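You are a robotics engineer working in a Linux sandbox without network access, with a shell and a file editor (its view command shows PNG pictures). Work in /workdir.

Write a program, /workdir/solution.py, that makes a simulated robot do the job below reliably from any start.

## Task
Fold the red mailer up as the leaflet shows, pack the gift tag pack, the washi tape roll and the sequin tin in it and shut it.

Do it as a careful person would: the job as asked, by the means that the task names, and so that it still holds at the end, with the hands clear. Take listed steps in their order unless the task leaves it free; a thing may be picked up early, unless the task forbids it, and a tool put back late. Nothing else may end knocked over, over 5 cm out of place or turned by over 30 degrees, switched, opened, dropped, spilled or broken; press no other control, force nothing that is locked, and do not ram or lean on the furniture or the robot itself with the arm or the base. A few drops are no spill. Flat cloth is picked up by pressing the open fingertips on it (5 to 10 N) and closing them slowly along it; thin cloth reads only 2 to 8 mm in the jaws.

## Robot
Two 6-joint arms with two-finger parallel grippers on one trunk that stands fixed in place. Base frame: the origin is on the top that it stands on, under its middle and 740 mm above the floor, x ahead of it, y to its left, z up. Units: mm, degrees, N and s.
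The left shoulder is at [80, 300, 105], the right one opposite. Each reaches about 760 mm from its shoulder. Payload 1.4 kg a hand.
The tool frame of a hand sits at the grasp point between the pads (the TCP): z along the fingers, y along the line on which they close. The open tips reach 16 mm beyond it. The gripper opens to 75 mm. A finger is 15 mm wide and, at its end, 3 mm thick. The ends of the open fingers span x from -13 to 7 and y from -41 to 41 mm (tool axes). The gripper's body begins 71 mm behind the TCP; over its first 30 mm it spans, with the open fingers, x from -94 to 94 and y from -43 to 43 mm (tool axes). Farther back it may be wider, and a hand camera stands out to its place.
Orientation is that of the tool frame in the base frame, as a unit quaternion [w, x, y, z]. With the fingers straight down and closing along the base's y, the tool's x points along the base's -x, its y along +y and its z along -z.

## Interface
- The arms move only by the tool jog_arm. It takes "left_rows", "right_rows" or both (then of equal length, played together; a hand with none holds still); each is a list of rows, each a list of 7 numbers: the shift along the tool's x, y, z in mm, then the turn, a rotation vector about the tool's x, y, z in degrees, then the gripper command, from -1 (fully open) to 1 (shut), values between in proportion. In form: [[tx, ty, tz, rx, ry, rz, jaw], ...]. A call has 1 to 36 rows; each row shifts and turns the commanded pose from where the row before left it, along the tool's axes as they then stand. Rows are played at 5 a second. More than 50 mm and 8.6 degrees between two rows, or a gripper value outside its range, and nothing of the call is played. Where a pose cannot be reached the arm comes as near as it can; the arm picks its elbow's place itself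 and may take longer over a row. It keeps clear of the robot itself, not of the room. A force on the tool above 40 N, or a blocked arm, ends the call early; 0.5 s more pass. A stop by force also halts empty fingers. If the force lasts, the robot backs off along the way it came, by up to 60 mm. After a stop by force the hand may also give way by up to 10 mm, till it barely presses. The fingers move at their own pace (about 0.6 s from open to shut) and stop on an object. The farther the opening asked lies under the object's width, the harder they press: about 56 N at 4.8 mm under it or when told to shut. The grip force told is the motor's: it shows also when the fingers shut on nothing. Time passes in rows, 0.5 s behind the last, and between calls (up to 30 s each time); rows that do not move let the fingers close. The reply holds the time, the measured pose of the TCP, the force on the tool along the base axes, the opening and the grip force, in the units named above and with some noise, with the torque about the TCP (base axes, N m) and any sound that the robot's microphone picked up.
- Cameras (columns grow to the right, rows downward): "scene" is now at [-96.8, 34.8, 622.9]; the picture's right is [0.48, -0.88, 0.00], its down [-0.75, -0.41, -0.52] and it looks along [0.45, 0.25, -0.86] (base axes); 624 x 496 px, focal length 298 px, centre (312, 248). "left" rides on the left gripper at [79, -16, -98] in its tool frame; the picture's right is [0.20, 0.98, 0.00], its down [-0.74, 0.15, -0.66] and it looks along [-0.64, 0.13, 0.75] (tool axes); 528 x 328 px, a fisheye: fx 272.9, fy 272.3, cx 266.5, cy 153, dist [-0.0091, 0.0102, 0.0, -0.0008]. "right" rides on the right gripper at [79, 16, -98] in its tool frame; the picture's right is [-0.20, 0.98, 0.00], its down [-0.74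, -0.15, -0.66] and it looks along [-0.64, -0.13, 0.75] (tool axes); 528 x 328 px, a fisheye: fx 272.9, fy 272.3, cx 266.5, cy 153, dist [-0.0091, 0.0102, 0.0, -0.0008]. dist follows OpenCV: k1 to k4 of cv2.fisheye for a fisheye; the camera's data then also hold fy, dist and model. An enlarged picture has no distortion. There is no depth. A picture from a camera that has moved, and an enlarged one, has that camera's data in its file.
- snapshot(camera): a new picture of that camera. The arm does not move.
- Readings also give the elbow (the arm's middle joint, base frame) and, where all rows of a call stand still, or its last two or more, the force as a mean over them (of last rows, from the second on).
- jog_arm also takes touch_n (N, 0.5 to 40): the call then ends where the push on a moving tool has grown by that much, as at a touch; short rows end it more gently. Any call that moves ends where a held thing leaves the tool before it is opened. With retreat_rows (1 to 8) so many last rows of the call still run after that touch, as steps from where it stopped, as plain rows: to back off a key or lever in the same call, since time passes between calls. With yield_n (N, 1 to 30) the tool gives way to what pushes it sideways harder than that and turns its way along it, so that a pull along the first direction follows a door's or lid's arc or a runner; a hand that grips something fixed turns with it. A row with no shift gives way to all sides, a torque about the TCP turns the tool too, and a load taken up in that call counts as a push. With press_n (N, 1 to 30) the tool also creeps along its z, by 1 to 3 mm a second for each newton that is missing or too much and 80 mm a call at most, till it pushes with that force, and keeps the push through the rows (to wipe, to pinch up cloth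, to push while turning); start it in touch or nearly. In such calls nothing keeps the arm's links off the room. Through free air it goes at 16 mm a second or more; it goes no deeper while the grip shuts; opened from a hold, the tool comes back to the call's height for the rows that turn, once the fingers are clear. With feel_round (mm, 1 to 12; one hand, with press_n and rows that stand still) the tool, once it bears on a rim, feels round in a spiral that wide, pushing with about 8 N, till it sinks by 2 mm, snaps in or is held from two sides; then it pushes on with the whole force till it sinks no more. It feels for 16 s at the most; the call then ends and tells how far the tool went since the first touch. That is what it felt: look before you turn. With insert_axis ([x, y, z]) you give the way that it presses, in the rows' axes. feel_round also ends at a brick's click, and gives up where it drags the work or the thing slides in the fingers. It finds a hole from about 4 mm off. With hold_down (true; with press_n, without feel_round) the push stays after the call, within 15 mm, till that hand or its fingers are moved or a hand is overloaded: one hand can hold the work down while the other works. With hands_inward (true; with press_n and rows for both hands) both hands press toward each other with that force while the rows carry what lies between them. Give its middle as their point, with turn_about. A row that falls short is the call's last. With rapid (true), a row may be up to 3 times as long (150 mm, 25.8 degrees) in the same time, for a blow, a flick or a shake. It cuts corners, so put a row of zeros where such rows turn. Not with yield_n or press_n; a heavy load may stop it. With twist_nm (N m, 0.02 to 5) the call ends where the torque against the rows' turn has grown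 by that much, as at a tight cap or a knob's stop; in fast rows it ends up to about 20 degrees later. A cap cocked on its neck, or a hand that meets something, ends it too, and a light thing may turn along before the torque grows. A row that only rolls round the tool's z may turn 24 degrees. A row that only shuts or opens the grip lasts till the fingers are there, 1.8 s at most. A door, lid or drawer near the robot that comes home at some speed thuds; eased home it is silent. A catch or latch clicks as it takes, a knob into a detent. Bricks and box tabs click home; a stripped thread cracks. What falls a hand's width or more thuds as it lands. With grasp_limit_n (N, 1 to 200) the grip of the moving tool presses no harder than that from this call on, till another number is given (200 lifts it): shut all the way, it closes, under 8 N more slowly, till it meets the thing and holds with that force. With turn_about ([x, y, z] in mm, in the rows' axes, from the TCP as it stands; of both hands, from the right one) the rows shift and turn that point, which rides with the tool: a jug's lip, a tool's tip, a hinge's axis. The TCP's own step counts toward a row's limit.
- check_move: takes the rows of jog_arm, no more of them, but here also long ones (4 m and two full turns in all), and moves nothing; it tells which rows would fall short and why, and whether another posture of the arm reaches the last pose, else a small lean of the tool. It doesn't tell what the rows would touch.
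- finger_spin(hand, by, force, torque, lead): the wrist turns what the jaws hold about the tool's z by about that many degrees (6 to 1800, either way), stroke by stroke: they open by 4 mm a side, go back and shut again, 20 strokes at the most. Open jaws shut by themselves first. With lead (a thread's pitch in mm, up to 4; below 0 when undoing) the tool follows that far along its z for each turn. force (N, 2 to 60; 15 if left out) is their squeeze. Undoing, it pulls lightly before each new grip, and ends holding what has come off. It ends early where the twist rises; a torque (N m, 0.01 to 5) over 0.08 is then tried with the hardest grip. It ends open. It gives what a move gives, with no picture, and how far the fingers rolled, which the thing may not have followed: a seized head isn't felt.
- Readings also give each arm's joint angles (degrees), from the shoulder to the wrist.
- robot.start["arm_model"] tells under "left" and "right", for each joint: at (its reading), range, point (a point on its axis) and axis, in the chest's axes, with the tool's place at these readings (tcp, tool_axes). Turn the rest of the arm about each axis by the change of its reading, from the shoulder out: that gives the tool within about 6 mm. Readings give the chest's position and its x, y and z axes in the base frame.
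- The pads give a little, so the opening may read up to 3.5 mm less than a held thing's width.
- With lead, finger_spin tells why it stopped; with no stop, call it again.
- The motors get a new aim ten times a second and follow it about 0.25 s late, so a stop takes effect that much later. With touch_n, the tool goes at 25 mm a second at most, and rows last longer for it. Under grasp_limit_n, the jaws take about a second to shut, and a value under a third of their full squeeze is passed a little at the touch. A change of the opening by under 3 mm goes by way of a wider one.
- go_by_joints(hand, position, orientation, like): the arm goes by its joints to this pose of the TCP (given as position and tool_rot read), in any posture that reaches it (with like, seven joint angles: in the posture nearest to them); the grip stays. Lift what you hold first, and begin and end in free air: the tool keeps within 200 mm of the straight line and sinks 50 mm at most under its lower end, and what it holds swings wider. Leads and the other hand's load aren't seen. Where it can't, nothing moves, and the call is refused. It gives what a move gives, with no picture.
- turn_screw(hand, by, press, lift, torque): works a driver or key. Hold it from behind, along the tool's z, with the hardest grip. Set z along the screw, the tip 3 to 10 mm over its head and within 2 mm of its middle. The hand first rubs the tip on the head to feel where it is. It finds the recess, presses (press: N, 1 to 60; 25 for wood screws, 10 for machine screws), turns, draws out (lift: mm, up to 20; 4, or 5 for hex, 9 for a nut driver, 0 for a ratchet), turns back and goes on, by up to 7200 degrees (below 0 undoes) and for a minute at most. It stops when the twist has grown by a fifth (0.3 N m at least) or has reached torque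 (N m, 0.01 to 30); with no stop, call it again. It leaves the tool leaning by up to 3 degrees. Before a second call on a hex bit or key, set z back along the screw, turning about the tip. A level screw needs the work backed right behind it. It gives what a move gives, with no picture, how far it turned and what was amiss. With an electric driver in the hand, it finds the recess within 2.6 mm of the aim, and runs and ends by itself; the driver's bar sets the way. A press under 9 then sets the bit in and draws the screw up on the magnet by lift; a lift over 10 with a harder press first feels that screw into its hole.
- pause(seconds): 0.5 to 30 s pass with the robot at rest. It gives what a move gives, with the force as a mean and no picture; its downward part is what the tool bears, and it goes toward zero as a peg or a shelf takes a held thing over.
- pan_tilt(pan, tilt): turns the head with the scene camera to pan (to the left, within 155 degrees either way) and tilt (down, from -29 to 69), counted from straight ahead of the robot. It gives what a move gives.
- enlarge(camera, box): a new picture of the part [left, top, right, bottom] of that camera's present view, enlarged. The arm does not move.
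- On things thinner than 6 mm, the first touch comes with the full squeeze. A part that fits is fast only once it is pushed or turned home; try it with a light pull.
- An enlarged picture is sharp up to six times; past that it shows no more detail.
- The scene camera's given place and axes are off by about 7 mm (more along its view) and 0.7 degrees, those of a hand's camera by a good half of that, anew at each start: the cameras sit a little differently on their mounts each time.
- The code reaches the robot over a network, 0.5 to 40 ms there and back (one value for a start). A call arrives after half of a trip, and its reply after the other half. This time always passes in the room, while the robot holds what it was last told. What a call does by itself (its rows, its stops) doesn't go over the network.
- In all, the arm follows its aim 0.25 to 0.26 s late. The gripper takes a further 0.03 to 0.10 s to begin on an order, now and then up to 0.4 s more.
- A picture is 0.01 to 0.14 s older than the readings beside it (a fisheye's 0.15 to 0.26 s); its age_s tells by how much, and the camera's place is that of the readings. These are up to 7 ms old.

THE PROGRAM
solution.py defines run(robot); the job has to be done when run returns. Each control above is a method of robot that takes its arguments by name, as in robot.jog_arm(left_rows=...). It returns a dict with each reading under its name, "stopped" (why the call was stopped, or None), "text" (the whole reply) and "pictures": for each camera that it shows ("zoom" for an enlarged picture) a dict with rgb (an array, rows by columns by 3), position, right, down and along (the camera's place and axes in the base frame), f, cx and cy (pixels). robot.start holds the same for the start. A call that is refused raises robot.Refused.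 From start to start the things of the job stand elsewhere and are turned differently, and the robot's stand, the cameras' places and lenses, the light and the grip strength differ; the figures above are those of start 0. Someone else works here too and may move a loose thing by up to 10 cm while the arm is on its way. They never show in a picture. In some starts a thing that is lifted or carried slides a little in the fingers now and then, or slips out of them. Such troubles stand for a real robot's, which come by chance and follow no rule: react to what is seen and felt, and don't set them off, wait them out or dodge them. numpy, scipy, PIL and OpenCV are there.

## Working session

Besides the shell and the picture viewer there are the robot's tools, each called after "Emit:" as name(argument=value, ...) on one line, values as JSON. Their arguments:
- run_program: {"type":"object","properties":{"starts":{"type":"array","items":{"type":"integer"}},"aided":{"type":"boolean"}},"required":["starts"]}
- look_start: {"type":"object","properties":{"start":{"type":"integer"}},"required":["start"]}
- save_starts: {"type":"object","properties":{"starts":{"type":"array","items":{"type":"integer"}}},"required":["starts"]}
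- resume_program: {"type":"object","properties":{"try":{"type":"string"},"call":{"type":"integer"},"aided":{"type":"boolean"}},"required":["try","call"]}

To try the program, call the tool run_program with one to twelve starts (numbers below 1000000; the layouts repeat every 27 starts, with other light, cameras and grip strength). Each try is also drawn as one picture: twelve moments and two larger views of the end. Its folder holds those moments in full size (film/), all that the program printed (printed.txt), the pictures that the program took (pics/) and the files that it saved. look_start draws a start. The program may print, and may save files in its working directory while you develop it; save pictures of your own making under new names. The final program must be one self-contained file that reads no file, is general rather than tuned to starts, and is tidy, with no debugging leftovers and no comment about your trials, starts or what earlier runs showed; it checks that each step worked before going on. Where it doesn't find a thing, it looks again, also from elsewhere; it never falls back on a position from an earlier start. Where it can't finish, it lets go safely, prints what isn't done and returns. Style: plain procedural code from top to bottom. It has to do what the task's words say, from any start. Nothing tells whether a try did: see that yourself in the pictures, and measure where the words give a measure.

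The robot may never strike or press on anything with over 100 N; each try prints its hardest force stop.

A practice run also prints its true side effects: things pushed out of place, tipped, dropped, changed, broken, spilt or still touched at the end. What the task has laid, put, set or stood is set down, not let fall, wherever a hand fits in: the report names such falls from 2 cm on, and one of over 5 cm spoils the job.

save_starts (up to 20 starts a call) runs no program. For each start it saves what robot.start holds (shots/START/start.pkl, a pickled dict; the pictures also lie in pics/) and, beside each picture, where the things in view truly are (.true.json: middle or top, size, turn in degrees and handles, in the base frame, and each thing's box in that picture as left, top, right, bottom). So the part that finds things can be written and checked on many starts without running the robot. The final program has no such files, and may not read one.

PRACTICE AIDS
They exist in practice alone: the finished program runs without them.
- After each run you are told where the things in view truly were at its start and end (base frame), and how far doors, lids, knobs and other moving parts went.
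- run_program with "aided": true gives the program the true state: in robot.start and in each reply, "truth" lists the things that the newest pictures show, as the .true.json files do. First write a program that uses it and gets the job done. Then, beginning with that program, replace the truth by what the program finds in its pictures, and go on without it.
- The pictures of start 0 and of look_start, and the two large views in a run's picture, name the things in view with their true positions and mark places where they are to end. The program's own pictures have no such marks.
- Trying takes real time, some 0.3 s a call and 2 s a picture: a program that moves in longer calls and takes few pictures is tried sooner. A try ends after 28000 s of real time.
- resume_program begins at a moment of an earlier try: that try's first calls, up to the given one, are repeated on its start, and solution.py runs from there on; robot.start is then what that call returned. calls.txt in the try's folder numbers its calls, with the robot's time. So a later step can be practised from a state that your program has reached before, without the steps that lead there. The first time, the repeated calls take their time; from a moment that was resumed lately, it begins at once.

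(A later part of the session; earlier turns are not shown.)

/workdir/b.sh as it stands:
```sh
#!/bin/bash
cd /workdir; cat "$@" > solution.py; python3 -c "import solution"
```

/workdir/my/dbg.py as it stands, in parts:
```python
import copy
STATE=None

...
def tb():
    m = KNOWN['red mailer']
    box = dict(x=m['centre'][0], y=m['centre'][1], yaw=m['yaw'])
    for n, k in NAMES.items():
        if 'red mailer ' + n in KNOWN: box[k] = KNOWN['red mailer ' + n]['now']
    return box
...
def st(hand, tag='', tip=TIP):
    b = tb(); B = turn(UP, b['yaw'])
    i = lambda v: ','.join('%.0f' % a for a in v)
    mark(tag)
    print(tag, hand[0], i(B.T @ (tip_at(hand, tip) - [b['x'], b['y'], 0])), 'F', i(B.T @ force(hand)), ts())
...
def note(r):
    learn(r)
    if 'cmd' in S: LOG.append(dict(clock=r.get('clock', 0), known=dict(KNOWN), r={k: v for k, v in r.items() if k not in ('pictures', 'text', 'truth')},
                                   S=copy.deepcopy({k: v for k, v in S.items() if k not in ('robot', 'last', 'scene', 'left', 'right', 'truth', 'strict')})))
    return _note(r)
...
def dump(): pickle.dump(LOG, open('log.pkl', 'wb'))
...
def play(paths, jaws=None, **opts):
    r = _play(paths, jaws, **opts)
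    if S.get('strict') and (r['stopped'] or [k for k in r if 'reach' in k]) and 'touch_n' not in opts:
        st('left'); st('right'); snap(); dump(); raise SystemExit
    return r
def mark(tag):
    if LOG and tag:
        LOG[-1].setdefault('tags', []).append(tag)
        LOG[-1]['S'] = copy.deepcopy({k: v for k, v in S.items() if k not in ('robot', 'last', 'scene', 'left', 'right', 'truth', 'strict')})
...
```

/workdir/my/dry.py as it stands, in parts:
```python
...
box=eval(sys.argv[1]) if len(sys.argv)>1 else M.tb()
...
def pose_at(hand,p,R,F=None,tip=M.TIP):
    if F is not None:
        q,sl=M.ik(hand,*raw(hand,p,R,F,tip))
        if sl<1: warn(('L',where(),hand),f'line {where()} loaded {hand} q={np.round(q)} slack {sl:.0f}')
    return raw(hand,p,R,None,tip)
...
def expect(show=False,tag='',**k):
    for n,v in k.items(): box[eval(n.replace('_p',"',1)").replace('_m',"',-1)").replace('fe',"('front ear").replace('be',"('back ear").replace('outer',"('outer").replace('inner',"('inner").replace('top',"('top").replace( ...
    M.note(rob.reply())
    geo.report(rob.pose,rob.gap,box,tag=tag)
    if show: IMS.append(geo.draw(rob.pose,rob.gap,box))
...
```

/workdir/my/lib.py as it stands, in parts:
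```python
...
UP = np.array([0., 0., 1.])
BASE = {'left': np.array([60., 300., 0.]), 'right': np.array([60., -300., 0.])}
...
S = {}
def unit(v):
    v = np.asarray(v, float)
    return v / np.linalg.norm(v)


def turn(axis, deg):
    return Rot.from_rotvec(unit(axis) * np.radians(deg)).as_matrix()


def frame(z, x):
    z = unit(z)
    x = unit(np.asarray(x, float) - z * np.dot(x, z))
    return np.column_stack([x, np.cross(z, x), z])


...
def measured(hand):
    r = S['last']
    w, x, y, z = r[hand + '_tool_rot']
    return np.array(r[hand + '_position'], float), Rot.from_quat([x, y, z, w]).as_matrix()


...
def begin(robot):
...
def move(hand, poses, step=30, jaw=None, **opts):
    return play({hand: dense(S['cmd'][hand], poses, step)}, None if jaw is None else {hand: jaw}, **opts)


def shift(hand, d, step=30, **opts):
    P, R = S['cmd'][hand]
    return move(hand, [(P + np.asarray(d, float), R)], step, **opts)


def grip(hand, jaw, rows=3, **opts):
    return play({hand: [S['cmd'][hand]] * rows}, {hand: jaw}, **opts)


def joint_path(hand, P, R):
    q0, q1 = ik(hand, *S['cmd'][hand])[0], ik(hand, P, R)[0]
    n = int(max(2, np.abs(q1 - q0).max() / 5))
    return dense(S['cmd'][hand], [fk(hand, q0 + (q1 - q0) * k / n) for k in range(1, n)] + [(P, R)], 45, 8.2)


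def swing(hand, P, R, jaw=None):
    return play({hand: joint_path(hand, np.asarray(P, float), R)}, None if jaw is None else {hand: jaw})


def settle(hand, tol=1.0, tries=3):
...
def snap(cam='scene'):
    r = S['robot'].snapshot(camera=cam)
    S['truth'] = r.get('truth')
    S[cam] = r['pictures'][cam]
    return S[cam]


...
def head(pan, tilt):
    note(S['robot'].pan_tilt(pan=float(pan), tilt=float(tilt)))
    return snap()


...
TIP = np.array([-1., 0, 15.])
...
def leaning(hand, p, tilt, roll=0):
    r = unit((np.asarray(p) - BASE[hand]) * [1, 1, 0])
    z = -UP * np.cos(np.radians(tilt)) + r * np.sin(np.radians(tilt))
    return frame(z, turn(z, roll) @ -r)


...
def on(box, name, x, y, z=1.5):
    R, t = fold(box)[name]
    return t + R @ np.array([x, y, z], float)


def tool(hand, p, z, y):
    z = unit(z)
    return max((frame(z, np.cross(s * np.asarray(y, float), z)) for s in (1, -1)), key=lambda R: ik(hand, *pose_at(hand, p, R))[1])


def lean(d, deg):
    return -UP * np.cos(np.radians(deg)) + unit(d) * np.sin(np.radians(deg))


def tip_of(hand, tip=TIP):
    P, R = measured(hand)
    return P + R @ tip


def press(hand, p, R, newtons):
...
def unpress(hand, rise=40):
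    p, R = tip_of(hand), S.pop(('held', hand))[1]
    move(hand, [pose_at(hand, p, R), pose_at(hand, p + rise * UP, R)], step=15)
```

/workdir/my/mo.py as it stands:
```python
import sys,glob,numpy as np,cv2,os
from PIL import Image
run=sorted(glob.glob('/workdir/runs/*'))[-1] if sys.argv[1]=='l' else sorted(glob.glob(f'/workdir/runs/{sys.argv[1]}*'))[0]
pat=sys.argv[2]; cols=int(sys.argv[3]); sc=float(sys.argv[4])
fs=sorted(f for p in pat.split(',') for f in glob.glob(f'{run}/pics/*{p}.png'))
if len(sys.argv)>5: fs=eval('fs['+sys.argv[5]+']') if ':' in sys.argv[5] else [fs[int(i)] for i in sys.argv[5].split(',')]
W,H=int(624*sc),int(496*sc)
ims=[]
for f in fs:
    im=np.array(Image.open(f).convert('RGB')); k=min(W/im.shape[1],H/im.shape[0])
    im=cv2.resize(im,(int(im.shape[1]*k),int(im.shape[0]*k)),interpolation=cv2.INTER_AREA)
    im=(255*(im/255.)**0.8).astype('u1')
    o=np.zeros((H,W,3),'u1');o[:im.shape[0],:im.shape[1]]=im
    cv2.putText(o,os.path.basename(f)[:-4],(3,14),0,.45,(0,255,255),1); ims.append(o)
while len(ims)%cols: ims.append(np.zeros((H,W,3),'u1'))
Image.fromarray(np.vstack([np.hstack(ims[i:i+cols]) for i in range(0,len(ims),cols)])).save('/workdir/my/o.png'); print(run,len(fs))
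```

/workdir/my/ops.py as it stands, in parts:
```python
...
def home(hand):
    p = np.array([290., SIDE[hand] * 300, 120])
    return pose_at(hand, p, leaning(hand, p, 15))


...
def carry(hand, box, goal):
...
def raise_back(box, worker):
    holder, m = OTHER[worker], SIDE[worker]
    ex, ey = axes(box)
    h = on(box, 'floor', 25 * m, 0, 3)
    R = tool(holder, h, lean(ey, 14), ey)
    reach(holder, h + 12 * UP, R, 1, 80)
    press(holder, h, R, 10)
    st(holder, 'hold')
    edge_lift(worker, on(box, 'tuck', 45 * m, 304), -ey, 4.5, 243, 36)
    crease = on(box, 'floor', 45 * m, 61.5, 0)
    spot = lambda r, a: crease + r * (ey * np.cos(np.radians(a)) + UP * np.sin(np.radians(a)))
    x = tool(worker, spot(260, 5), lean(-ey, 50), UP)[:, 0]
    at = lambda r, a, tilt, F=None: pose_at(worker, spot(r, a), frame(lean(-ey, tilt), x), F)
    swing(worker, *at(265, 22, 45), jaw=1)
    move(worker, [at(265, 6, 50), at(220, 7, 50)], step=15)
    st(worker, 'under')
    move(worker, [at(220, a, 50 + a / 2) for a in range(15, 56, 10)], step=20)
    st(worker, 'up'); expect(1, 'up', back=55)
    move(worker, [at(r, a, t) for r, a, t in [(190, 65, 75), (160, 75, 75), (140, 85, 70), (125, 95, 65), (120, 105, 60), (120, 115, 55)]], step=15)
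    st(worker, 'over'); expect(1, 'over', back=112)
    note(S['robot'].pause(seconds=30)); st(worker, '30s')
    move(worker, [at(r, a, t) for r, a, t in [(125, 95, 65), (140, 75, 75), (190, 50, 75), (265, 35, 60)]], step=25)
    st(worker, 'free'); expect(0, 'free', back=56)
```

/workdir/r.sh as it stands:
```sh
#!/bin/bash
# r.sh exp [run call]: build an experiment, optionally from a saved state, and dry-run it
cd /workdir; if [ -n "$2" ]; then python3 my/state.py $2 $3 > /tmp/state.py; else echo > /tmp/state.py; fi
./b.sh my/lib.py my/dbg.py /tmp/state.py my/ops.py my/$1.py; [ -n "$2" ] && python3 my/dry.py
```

```bash
cd /workdir; python3 - <<'E'
s=open('/workdir/my/ops.py').read()
s=s.replace("(140, 85, 70), (125, 95, 65), (120, 105, 60), (120, 115, 55)]","(150, 85, 70), (150, 98, 65)]").replace("back=112","back=96")
s=s.replace("[(125, 95, 65), (140, 75, 75),","[(150, 75, 75),")
open('/workdir/my/ops.py','w').write(s)
E
cat > my/e11.py <<'E'
def run(robot):
    begin(robot); snap()
    raise_back(tb(),'left')
    swing('left',*home('left'))
    unpress('right',90); snap(); mark('raised')
    carry('right',tb(),(285,-30,85)); expect(1,'carried',x=285,y=-30,yaw=85)
    swing('right',*home('right'))
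    snap(); st('right','B'); dump()
E
./r.sh e11; python3 my/dry.py "dict(x=268,y=-120,yaw=-3,front=92)"
```

```text
up | l q=[-11   5 118  25 -75 -33] sl=13 | fing+1/tuck -1, fing-1/tuck -1 | r q=[ 26  11 119  43  12  30] sl=45 | rack/front 12, body/front 11 | self l.cam-upper 144
over | l q=[-36  14 110   7 -50 -57] sl=38 | fing+1/lid -1, fing-1/lid -1 | r q=[ 26  11 119  43  12  30] sl=45 | rack/front 12, body/front 11 | self l.fing-r.body 27
free | l q=[  2  13 101  74 -60  10] sl=14 |  | r q=[ 26  11 119  43  12  30] sl=45 | rack/front 12, body/front 11 | self l.cam-upper 97
carried | l q=[  0 -15 114  65   0   0] sl=23 |  | r q=[ 46  29  70  80  -2 -39] sl=8 |  | self l.cam-upper 74
calls 27 rows 171
```

Emit:
resume_program(try="024_start22", call=187, aided=true)

```text
start 22: the program ran to its end; ended at 641 s after 37 calls; force stops 0; side effects: none; picture: runs/025_start22/film.png
truly, at the start (base frame, mm): red mailer middle [305.0, 182.0, 2.0], turned 116.0 degrees; gift tag pack middle [425.0, 554.0, 14.0], turned -115.0 degrees; red mailer inside top [302.0, 180.0, 3.0], turned 116.0 degrees; washi tape roll middle [345.0, 596.0, 14.0], turned -118.0 degrees; sequin tin middle [265.0, 638.0, 14.0], turned -118.0 degrees; red mailer right inner wall middle [216.0, 363.0, 2.0], turned to 0.0 degrees (shut 90.0, open 0.0); small kit board middle [345.0, 596.0, 3.0], turned -118.0 degrees; red mailer right wall top middle [231.0, 332.0, 2.0], turned to 0.0 degrees (shut 90.0, open 0.0); red mailer right outer wall middle [247.0, 300.0, 2.0], turned to 0.0 degrees (shut 90.0, open 0.0); red mailer right front ear middle [334.0, 333.0, 2.0], turned to -0.0 degrees (shut 90.0, open 0.0); red mailer left inner wall middle [395.0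, 1.0, 2.0], turned to 0.0 degrees (shut 90.0, open 0.0); red mailer right back ear middle [168.0, 251.0, 2.0], turned to 0.0 degrees (shut 90.0, open 0.0); red mailer left wall top middle [379.0, 33.0, 2.0], turned to 0.0 degrees (shut 90.0, open 0.0); red mailer left back ear middle [277.0, 31.0, 2.0], turned to 0.0 degrees (shut 90.0, open 0.0); mailer leaflet middle [-141.0, 314.0, 133.0], turned 86.0 degrees; red mailer right lid wing middle [88.0, 199.0, 2.0], turned to 0.0 degrees (shut 90.0, open 0.0)
truly, at the end (base frame, mm): red mailer middle [288.0, -30.0, 2.0], turned 82.0 degrees; gift tag pack middle [425.0, 554.0, 14.0], turned -115.0 degrees; red mailer inside top [284.0, -29.0, 3.0], turned 82.0 degrees; washi tape roll middle [345.0, 596.0, 14.0], turned -118.0 degrees; sequin tin middle [265.0, 638.0, 14.0], turned -118.0 degrees; red mailer left inner wall middle [260.0, -230.0, 2.0], turned to 0.0 degrees (shut 90.0, open 0.0); red mailer left wall top middle [265.0, -195.0, 2.0], turned to -0.1 degrees (shut 90.0, open 0.0); red mailer left front ear middle [347.0, -157.0, 33.0], turned to -35.1 degrees (shut 90.0, open 0.0); red mailer right inner wall middle [316.0, 170.0, 3.0], turned to -0.0 degrees (shut 90.0, open 0.0); red mailer left outer wall middle [270.0, -160.0, 2.0], turned to 0.0 degrees (shut 90.0, open 0.0); red mailer right wall top middle [311.0, 135.0, 2.0], turned to -0.0 degrees (shut 90.0, open 0.0); red mailer left back ear middle [179.0, -138.0, 2.0], turned to 0.2 degrees (shut 90.0, open 0.0); red mailer right outer wall middle [306.0, 100.0, 2.0], turned to 0.6 degrees (shut 90.0, open 0.0); red mailer right back ear middle [213.0, 104.0, 2.0], turned to 1.0 degrees (shut 90.0, open 0.0); red mailer right front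 ear middle [372.0, 81.0, 33.0], turned to -15.1 degrees (shut 90.0, open 0.0); red mailer right lid wing middle [118.0, 106.0, 8.0], turned to 0.5 degrees (shut 90.0, open 0.0)
truly, parts that move: red mailer right inner wall turns from 90 (shut) to 0 (open) degrees: 0 at the start, 0 to 0 on the way, -0 at the end; red mailer right wall top turns from 90 (shut) to 0 (open) degrees: 0 at the start, 0 to 0 on the way, -0 at the end; red mailer right outer wall turns from 90 (shut) to 0 (open) degrees: 0 at the start, 0 to 0.6 on the way, 0.6 at the end; red mailer right front ear turns from 90 (shut) to 0 (open) degrees: -0 at the start, -15.1 to -0 on the way, -15.1 at the end; red mailer left inner wall turns from 90 (shut) to 0 (open) degrees: 0 at the start, 0 to 0 on the way, 0 at the end; red mailer right back ear turns from 90 (shut) to 0 (open) degrees: 0 at the start, 0 to 1 on the way, 1 at the end; red mailer left wall top turns from 90 (shut) to 0 (open) degrees: 0 at the start, -0.1 to 0 on the way, -0.1 at the end; red mailer left back ear turns from 90 (shut) to 0 (open) degrees: 0 at the start, 0 to 0.2 on the way, 0.2 at the end
hold r 24,0,3 F 1,-0,14 (268,-120,-3) F92 fe+-15 fe--35
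down l 45,313,1 F 0,0,4 (268,-120,-3) F92 fe+-15 fe--35
push l 44,305,1 F -2,4,3 (268,-120,-3) F92 fe+-15 fe--35
rise l 44,301,44 F 0,4,-1 (268,-120,-3) F92 B6 L6 T1 fe+-15 fe--35
rise l 44,285,93 F -0,5,-1 (268,-120,-3) F92 B12 L13 T5 fe+-15 fe--35
rise l 45,256,139 F -2,4,-1 (268,-120,-3) F92 B15 L27 T5 fe+-15 fe--35
set l 48,281,133 F 1,-1,1 (268,-120,-3) F92 L6 fe+-15 fe--35
under l 44,281,20 F 1,2,0 (268,-120,-3) F92 L5 fe+-15 fe--35
up l 50,189,174 F 2,1,0 (268,-120,-3) F92 L5 fe+-15 fe--35
over l 45,43,148 F -1,0,-1 (268,-120,-3) F92 L5 fe+-15 fe--35
30s l 46,42,149 F -2,1,-1 (267,-120,-3) F92 L5 fe+-15 fe--35
free l 44,276,150 F -2,-2,-0 (267,-120,-3) F92 L5 fe+-15 fe--35
gripped r -22,-59,33 F -1,-1,2 (269,-122,-5) F93 L5 fe+-15 fe--35
carried r -18,-56,95 F -2,1,-1 (288,-30,82) F92 L5 fe+-15 fe--35
B r -266,-43,122 F 1,-2,1 (288,-30,82) F92 L5 fe+-15 fe--35
```

```bash
cd /workdir; python3 my/mo.py l scene 2 0.9 -2:
```

```text
/workdir/runs/025_start22 2
```

View /workdir/my/o.png

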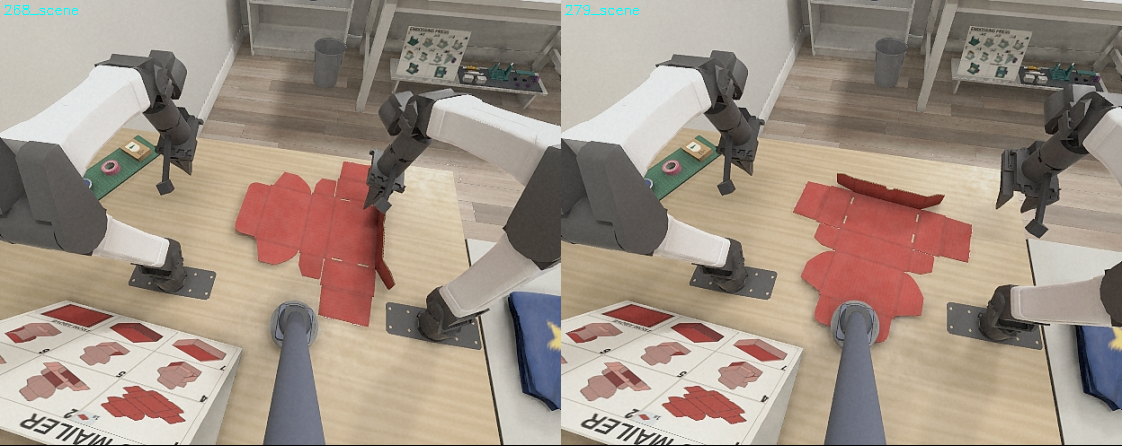

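```bash
cd /workdir; cat > my/ops.py <<'E'


SIDE = {'left': 1, 'right': -1}
OTHER = {'left': 'right', 'right': 'left'}


def jaw_for(gap):
    return 1 - gap / 37.5


def home(hand):
    p = np.array([290., SIDE[hand] * 300, 120])
    return pose_at(hand, p, leaning(hand, p, 15))


def axes(box):
    B = turn(UP, box['yaw'])
    return B[:, 0], B[:, 1]


def back_off(hand, by=70):
    P, R = S['cmd'][hand]
    move(hand, [(P - by * R[:, 2], R)])


def reach(hand, p, R, jaw, by=70, tip=TIP):
    swing(hand, *pose_at(hand, p - by * R[:, 2], R, tip=tip), jaw=jaw)


def pad_of(R, facing, gap):
    return TIP - np.sign(R[:, 1] @ facing) * np.array([0, gap / 2, 0])


def hold(hand, p, R, newtons, by=60):
    reach(hand, p + 12 * UP, R, 1, by)
    press(hand, p, R, newtons)
    st(hand, 'hold')


def slide(box, goal):
    p = on(box, 'floor', 0, 0, 3)
    hand = 'left' if p[1] > -60 else 'right'
    d = np.r_[goal - p[:2], 0]
    p = p + 35 * unit(d)
    R = leaning(hand, p + d / 2, 15)
    reach(hand, p + 12 * UP, R, 1)
    move(hand, [pose_at(hand, p + 12 * UP, R)])
    settle(hand, tries=1)
    move(hand, [pose_at(hand, p, R), pose_at(hand, p, R, -1.5 * UP)], step=8)
    p = tip_of(hand)
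    st(hand, 'touch')
    move(hand, [pose_at(hand, p + d * k, R, -1.5 * UP + 3 * unit(d)) for k in (0, 0.6, 1.15)], step=12)
    st(hand, 'slid')
    S['held', hand] = p, R
    unpress(hand, 70)


def touch_edge(hand, edge, inward, R, gap, newtons):
    pad = pad_of(R, inward, gap)
    at = lambda p, F=None: pose_at(hand, p, R, F, pad)
    start = edge * [1, 1, 0] - 12 * inward
    move(hand, [at(start + 12 * UP)], jaw=jaw_for(gap))
    settle(hand, tries=1)
    move(hand, [at(start), at(start, -2 * UP)], step=6)
    p = edge * [1, 1, 0] + tip_of(hand, pad)[2] * UP
    move(hand, [at(p, -1.5 * UP + 2 * inward), at(p, -1.5 * UP + newtons * inward)], step=8)
    st(hand, 'push', pad)
    return tip_of(hand, pad), at, pad


def arc(p, inward, radius, deg):
    a = np.radians(deg)
    along, across = inward * np.cos(a) - UP * np.sin(a), inward * np.sin(a) + UP * np.cos(a)
    return p + radius * (inward - along), along, across


def raise_front(box, worker):
    holder, m = OTHER[worker], SIDE[worker]
    ex, ey = axes(box)
    h = on(box, 'floor', -15 * m, 25, 3)
    hold(holder, h, leaning(holder, h, 30), 20)
    edge = on(box, 'front', 35 * m, -125.5)
    R = tool(worker, edge, lean(ey, 10), ey)
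    reach(worker, edge - 12 * ey + 12 * UP, R, jaw_for(40), 50, pad_of(R, ey, 40))
    for attempt in range(3):
        p, at, pad = touch_edge(worker, edge, ey, R, 40, 10)
        for a in (8, 16, 24):
            q, along, across = arc(p, ey, 64, a)
            move(worker, [at(q, 10 * along + 3.5 * across)], step=5)
            st(worker, 'rise', pad)
        if attempt and tb()['front'] > 12 or DRY:
            break
        move(worker, [at(tip_of(worker, pad) - 20 * ey)], step=15)
    path = []
    for a, n in [(32, 9), (40, 7), (50, 5), (60, 3)]:
        q, along, across = arc(p, ey, 64, a)
        path.append(at(q - 0.15 * a * UP, n * along + 4 * across))
    move(worker, path, step=6)
    st(worker, 'rise', pad)
    crease = p + 64 * ey
    move(worker, [at(crease - 12 * ey + 42 * UP, 4.5 * ey), at(crease - 6 * ey + 22 * UP, 4.5 * ey - 2 * UP)], step=6)
    st(worker, 'upright', pad)
    move(worker, [pose_at(worker, tip_of(worker, pad), R)] * 3, jaw=1)
    st(worker, 'gripped'); expect(0, 'gripped', front=80)
    unpress(holder, 70)
    swing(holder, *home(holder))


def carry(hand, box, goal):
    P, R = measured(hand)
    C0, C1 = np.array([box['x'], box['y'], 0]), np.array([goal[0], goal[1], 0])
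    path = []
    for t in np.linspace(0, 1, 11):
        Q = turn(UP, t * (goal[2] - box['yaw']))
        path.append((C0 + t * (C1 - C0) + Q @ (P - C0) + 8 * UP, Q @ R))
    move(hand, path, step=20)
    settle(hand, tries=1)
    shift(hand, -7 * UP)
    st(hand, 'carried'); expect(0, 'carried', x=goal[0], y=goal[1], yaw=goal[2])


def raise_back(box, worker):
    holder, m = OTHER[worker], SIDE[worker]
    ex, ey = axes(box)
    h = on(box, 'floor', -25 * m, -15, 3)
    hold(holder, h, tool(holder, h, lean(ey, 45), ey), 10, 80)
    expect(1, 'hold')
    edge = on(box, 'tuck', 45 * m, 304)
    R = tool(worker, edge, lean(-ey, 10), ey)
    reach(worker, edge + 12 * ey + 12 * UP, R, jaw_for(40), 50, pad_of(R, -ey, 40))
    p, at, pad = touch_edge(worker, edge, -ey, R, 40, 4.5)
    path = []
    for a in range(6, 43, 6):
        q, along, across = arc(p, -ey, 243, a)
        path.append(at(q, 4 * along + 1.3 * across))
    move(worker, path, step=12)
    st(worker, 'lifted', pad)
    move(worker, [at(tip_of(worker, pad) + 30 * ey + 10 * UP), at(p + 30 * ey + 70 * UP)], step=25)
    st(worker, 'set', pad)
    crease = on(box, 'floor', 45 * m, 61.5, 0)
    spot = lambda r, a: crease + r * (ey * np.cos(np.radians(a)) + UP * np.sin(np.radians(a)))
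    R = tool(worker, spot(260, 5), lean(-ey, 60), UP)
    pad = pad_of(R, UP, 40)
    at = lambda p, tilt, F=None, tip=pad: pose_at(worker, p, frame(lean(-ey, tilt), R[:, 0]), F, tip)
    swing(worker, *at(spot(255, 0) + 40 * UP, 55))
    move(worker, [at(spot(255, 0) + 14 * UP, 60)])
    settle(worker, tries=1)
    move(worker, [at(spot(255, 0) + 4 * UP, 60), at(spot(222, 0) + 4 * UP, 60)], step=10)
    st(worker, 'under', pad); expect(1, 'under', lid=7)
    move(worker, [at(spot(215, a), 60 + a / 3) for a in range(10, 71, 10)], step=20)
    st(worker, 'up', pad); expect(0, 'up', back=62, lid=12)
    move(worker, [at(spot(260, 65), 80), at(spot(270, 40), 70)], step=25)
    move(worker, [at(spot(270, 15), 65, tip=TIP)], jaw=1)
    st(worker, 'set'); expect(0, 'set', back=30, lid=7)
    move(worker, [at(spot(r, a), t, tip=TIP) for r, a, t in [(215, 20, 65), (200, 45, 70), (160, 60, 75), (110, 75, 70), (70, 90, 60), (58, 105, 55)]], step=15)
    st(worker, 'upright'); expect(1, 'upright', back=100)
    for a, n in [(120, 5), (135, 5), (142, 7)]:
        move(worker, [at(spot(55, a), 45, n * arc(crease, -ey, 1, a)[2], TIP)], step=8)
        st(worker, 'over')
    expect(1, 'over', back=135, lid=0)
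    note(S['robot'].pause(seconds=30)); st(worker, '30s')
    move(worker, [at(spot(r, a), t, tip=TIP) for r, a, t in [(58, 105, 55), (70, 75, 60), (110, 45, 60), (170, 35, 55)]], step=15)
    st(worker, 'free'); expect(0, 'free', back=72)
E
sed -i 's/^STATE=None/STATE=None; DRY=False/' my/dbg.py; sed -i 's/^IMS=\[\]/IMS=[]; M.DRY=True/' my/dry.py
cat > my/e12.py <<'E'
def run(robot):
    begin(robot); head(5,60)
    play({h: joint_path(h,*home(h)) for h in BASE}); snap()
    for k in range(3):
        b=tb(); goal=np.array([np.clip(b['x']+10,215,255),10])
        if np.hypot(b['x']-goal[0],b['y']-goal[1])<40: break
        slide(b,goal); expect(0,'slid',x=goal[0],y=goal[1]); snap()
    swing('left',*home('left')); snap(); b=tb(); st('left','F')
    W='right' if b['yaw']<=90 else 'left'
    raise_front(b,W)
    carry(W,tb(),(270,115*SIDE[W],90+90*SIDE[W]))
    grip(W,jaw_for(75)); back_off(W,60); snap(); st(W,'opt3'); expect(0,'',front=40)
    raise_back(tb(),OTHER[W])
    swing(OTHER[W],*home(OTHER[W])); unpress(W,15); back_off(W,80); snap(); st(W,'end')
    dump()
E
./r.sh e12; python3 my/dry.py "dict(x=210,y=154,yaw=111)"
```

```text
slid | l q=[-65  19  90  56   2  -6] sl=32 |  | r q=[  0 -15 114  65   0   0] sl=23 |  | self r.cam-upper 74
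!! line 520 self l.body-r.body 6
gripped | l q=[-46  24  96  64  -9  24] sl=24 | fing+1/front 1, fing-1/front -1 | r q=[ 64  -2 135  17   0   0] sl=40 |  | self l.body-r.body 3
carried | l q=[-22  -5 131  51  -9 -22] sl=37 | fing+1/front 1, fing-1/front -1 | r q=[  0 -15 114  65   0   0] sl=23 |  | self r.cam-upper 74
 | l q=[-19 -10 120  66  -9 -19] sl=22 |  | r q=[  0 -15 114  65   0   0] sl=23 |  | self r.cam-upper 74
hold | l q=[-10   2 143  25 -44 -15] sl=32 | rack/front 5, body/front 2 | r q=[  0 -15 114  65   0   0] sl=23 |  | self r.cam-upper 74
under | l q=[-10   2 143  25 -44 -15] sl=32 | rack/front 5, body/front 2 | r q=[ -3  21 124  40  60  -6] sl=28 | fing-1/tuck 5 | self l.cam-upper 77
up | l q=[-10   2 143  25 -44 -15] sl=32 | rack/front 5, body/front 2 | r q=[ 19  -1 129 -18  70  71] sl=18 | fing+1/tuck 12, fing-1/tuck 0 | self l.cam-upper 77
set | l q=[-10   2 143  25 -44 -15] sl=32 | rack/front 5, body/front 2 | r q=[-14  24 112  71  62 -30] sl=17 |  | self l.cam-upper 77
upright | l q=[-10   2 143  25 -44 -15] sl=32 | rack/front 5, body/front 2 | r q=[ 36  20 116   3  41  52] sl=47 | fing+1/back -1, fing+1/lid -0, fing-1/back -1, fing-1/lid 4 | self l.body-r.fing 62
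over | l q=[-10   2 143  25 -44 -15] sl=32 | rack/front 5, body/front 2, body/lid 5, wrist/tuck -0 | r q=[ 42  26 105  15  32  52] sl=56 | fing+1/back -1, fing+1/lid 5, fing-1/back -1, fing-1/lid 10 | self l.body-r.fing 37
free | l q=[-10   2 143  25 -44 -15] sl=32 | rack/front 5, body/front 2 | r q=[ 12   6 119  37  53  21] sl=35 |  | self l.cam-upper 77
calls 51 rows 314
```

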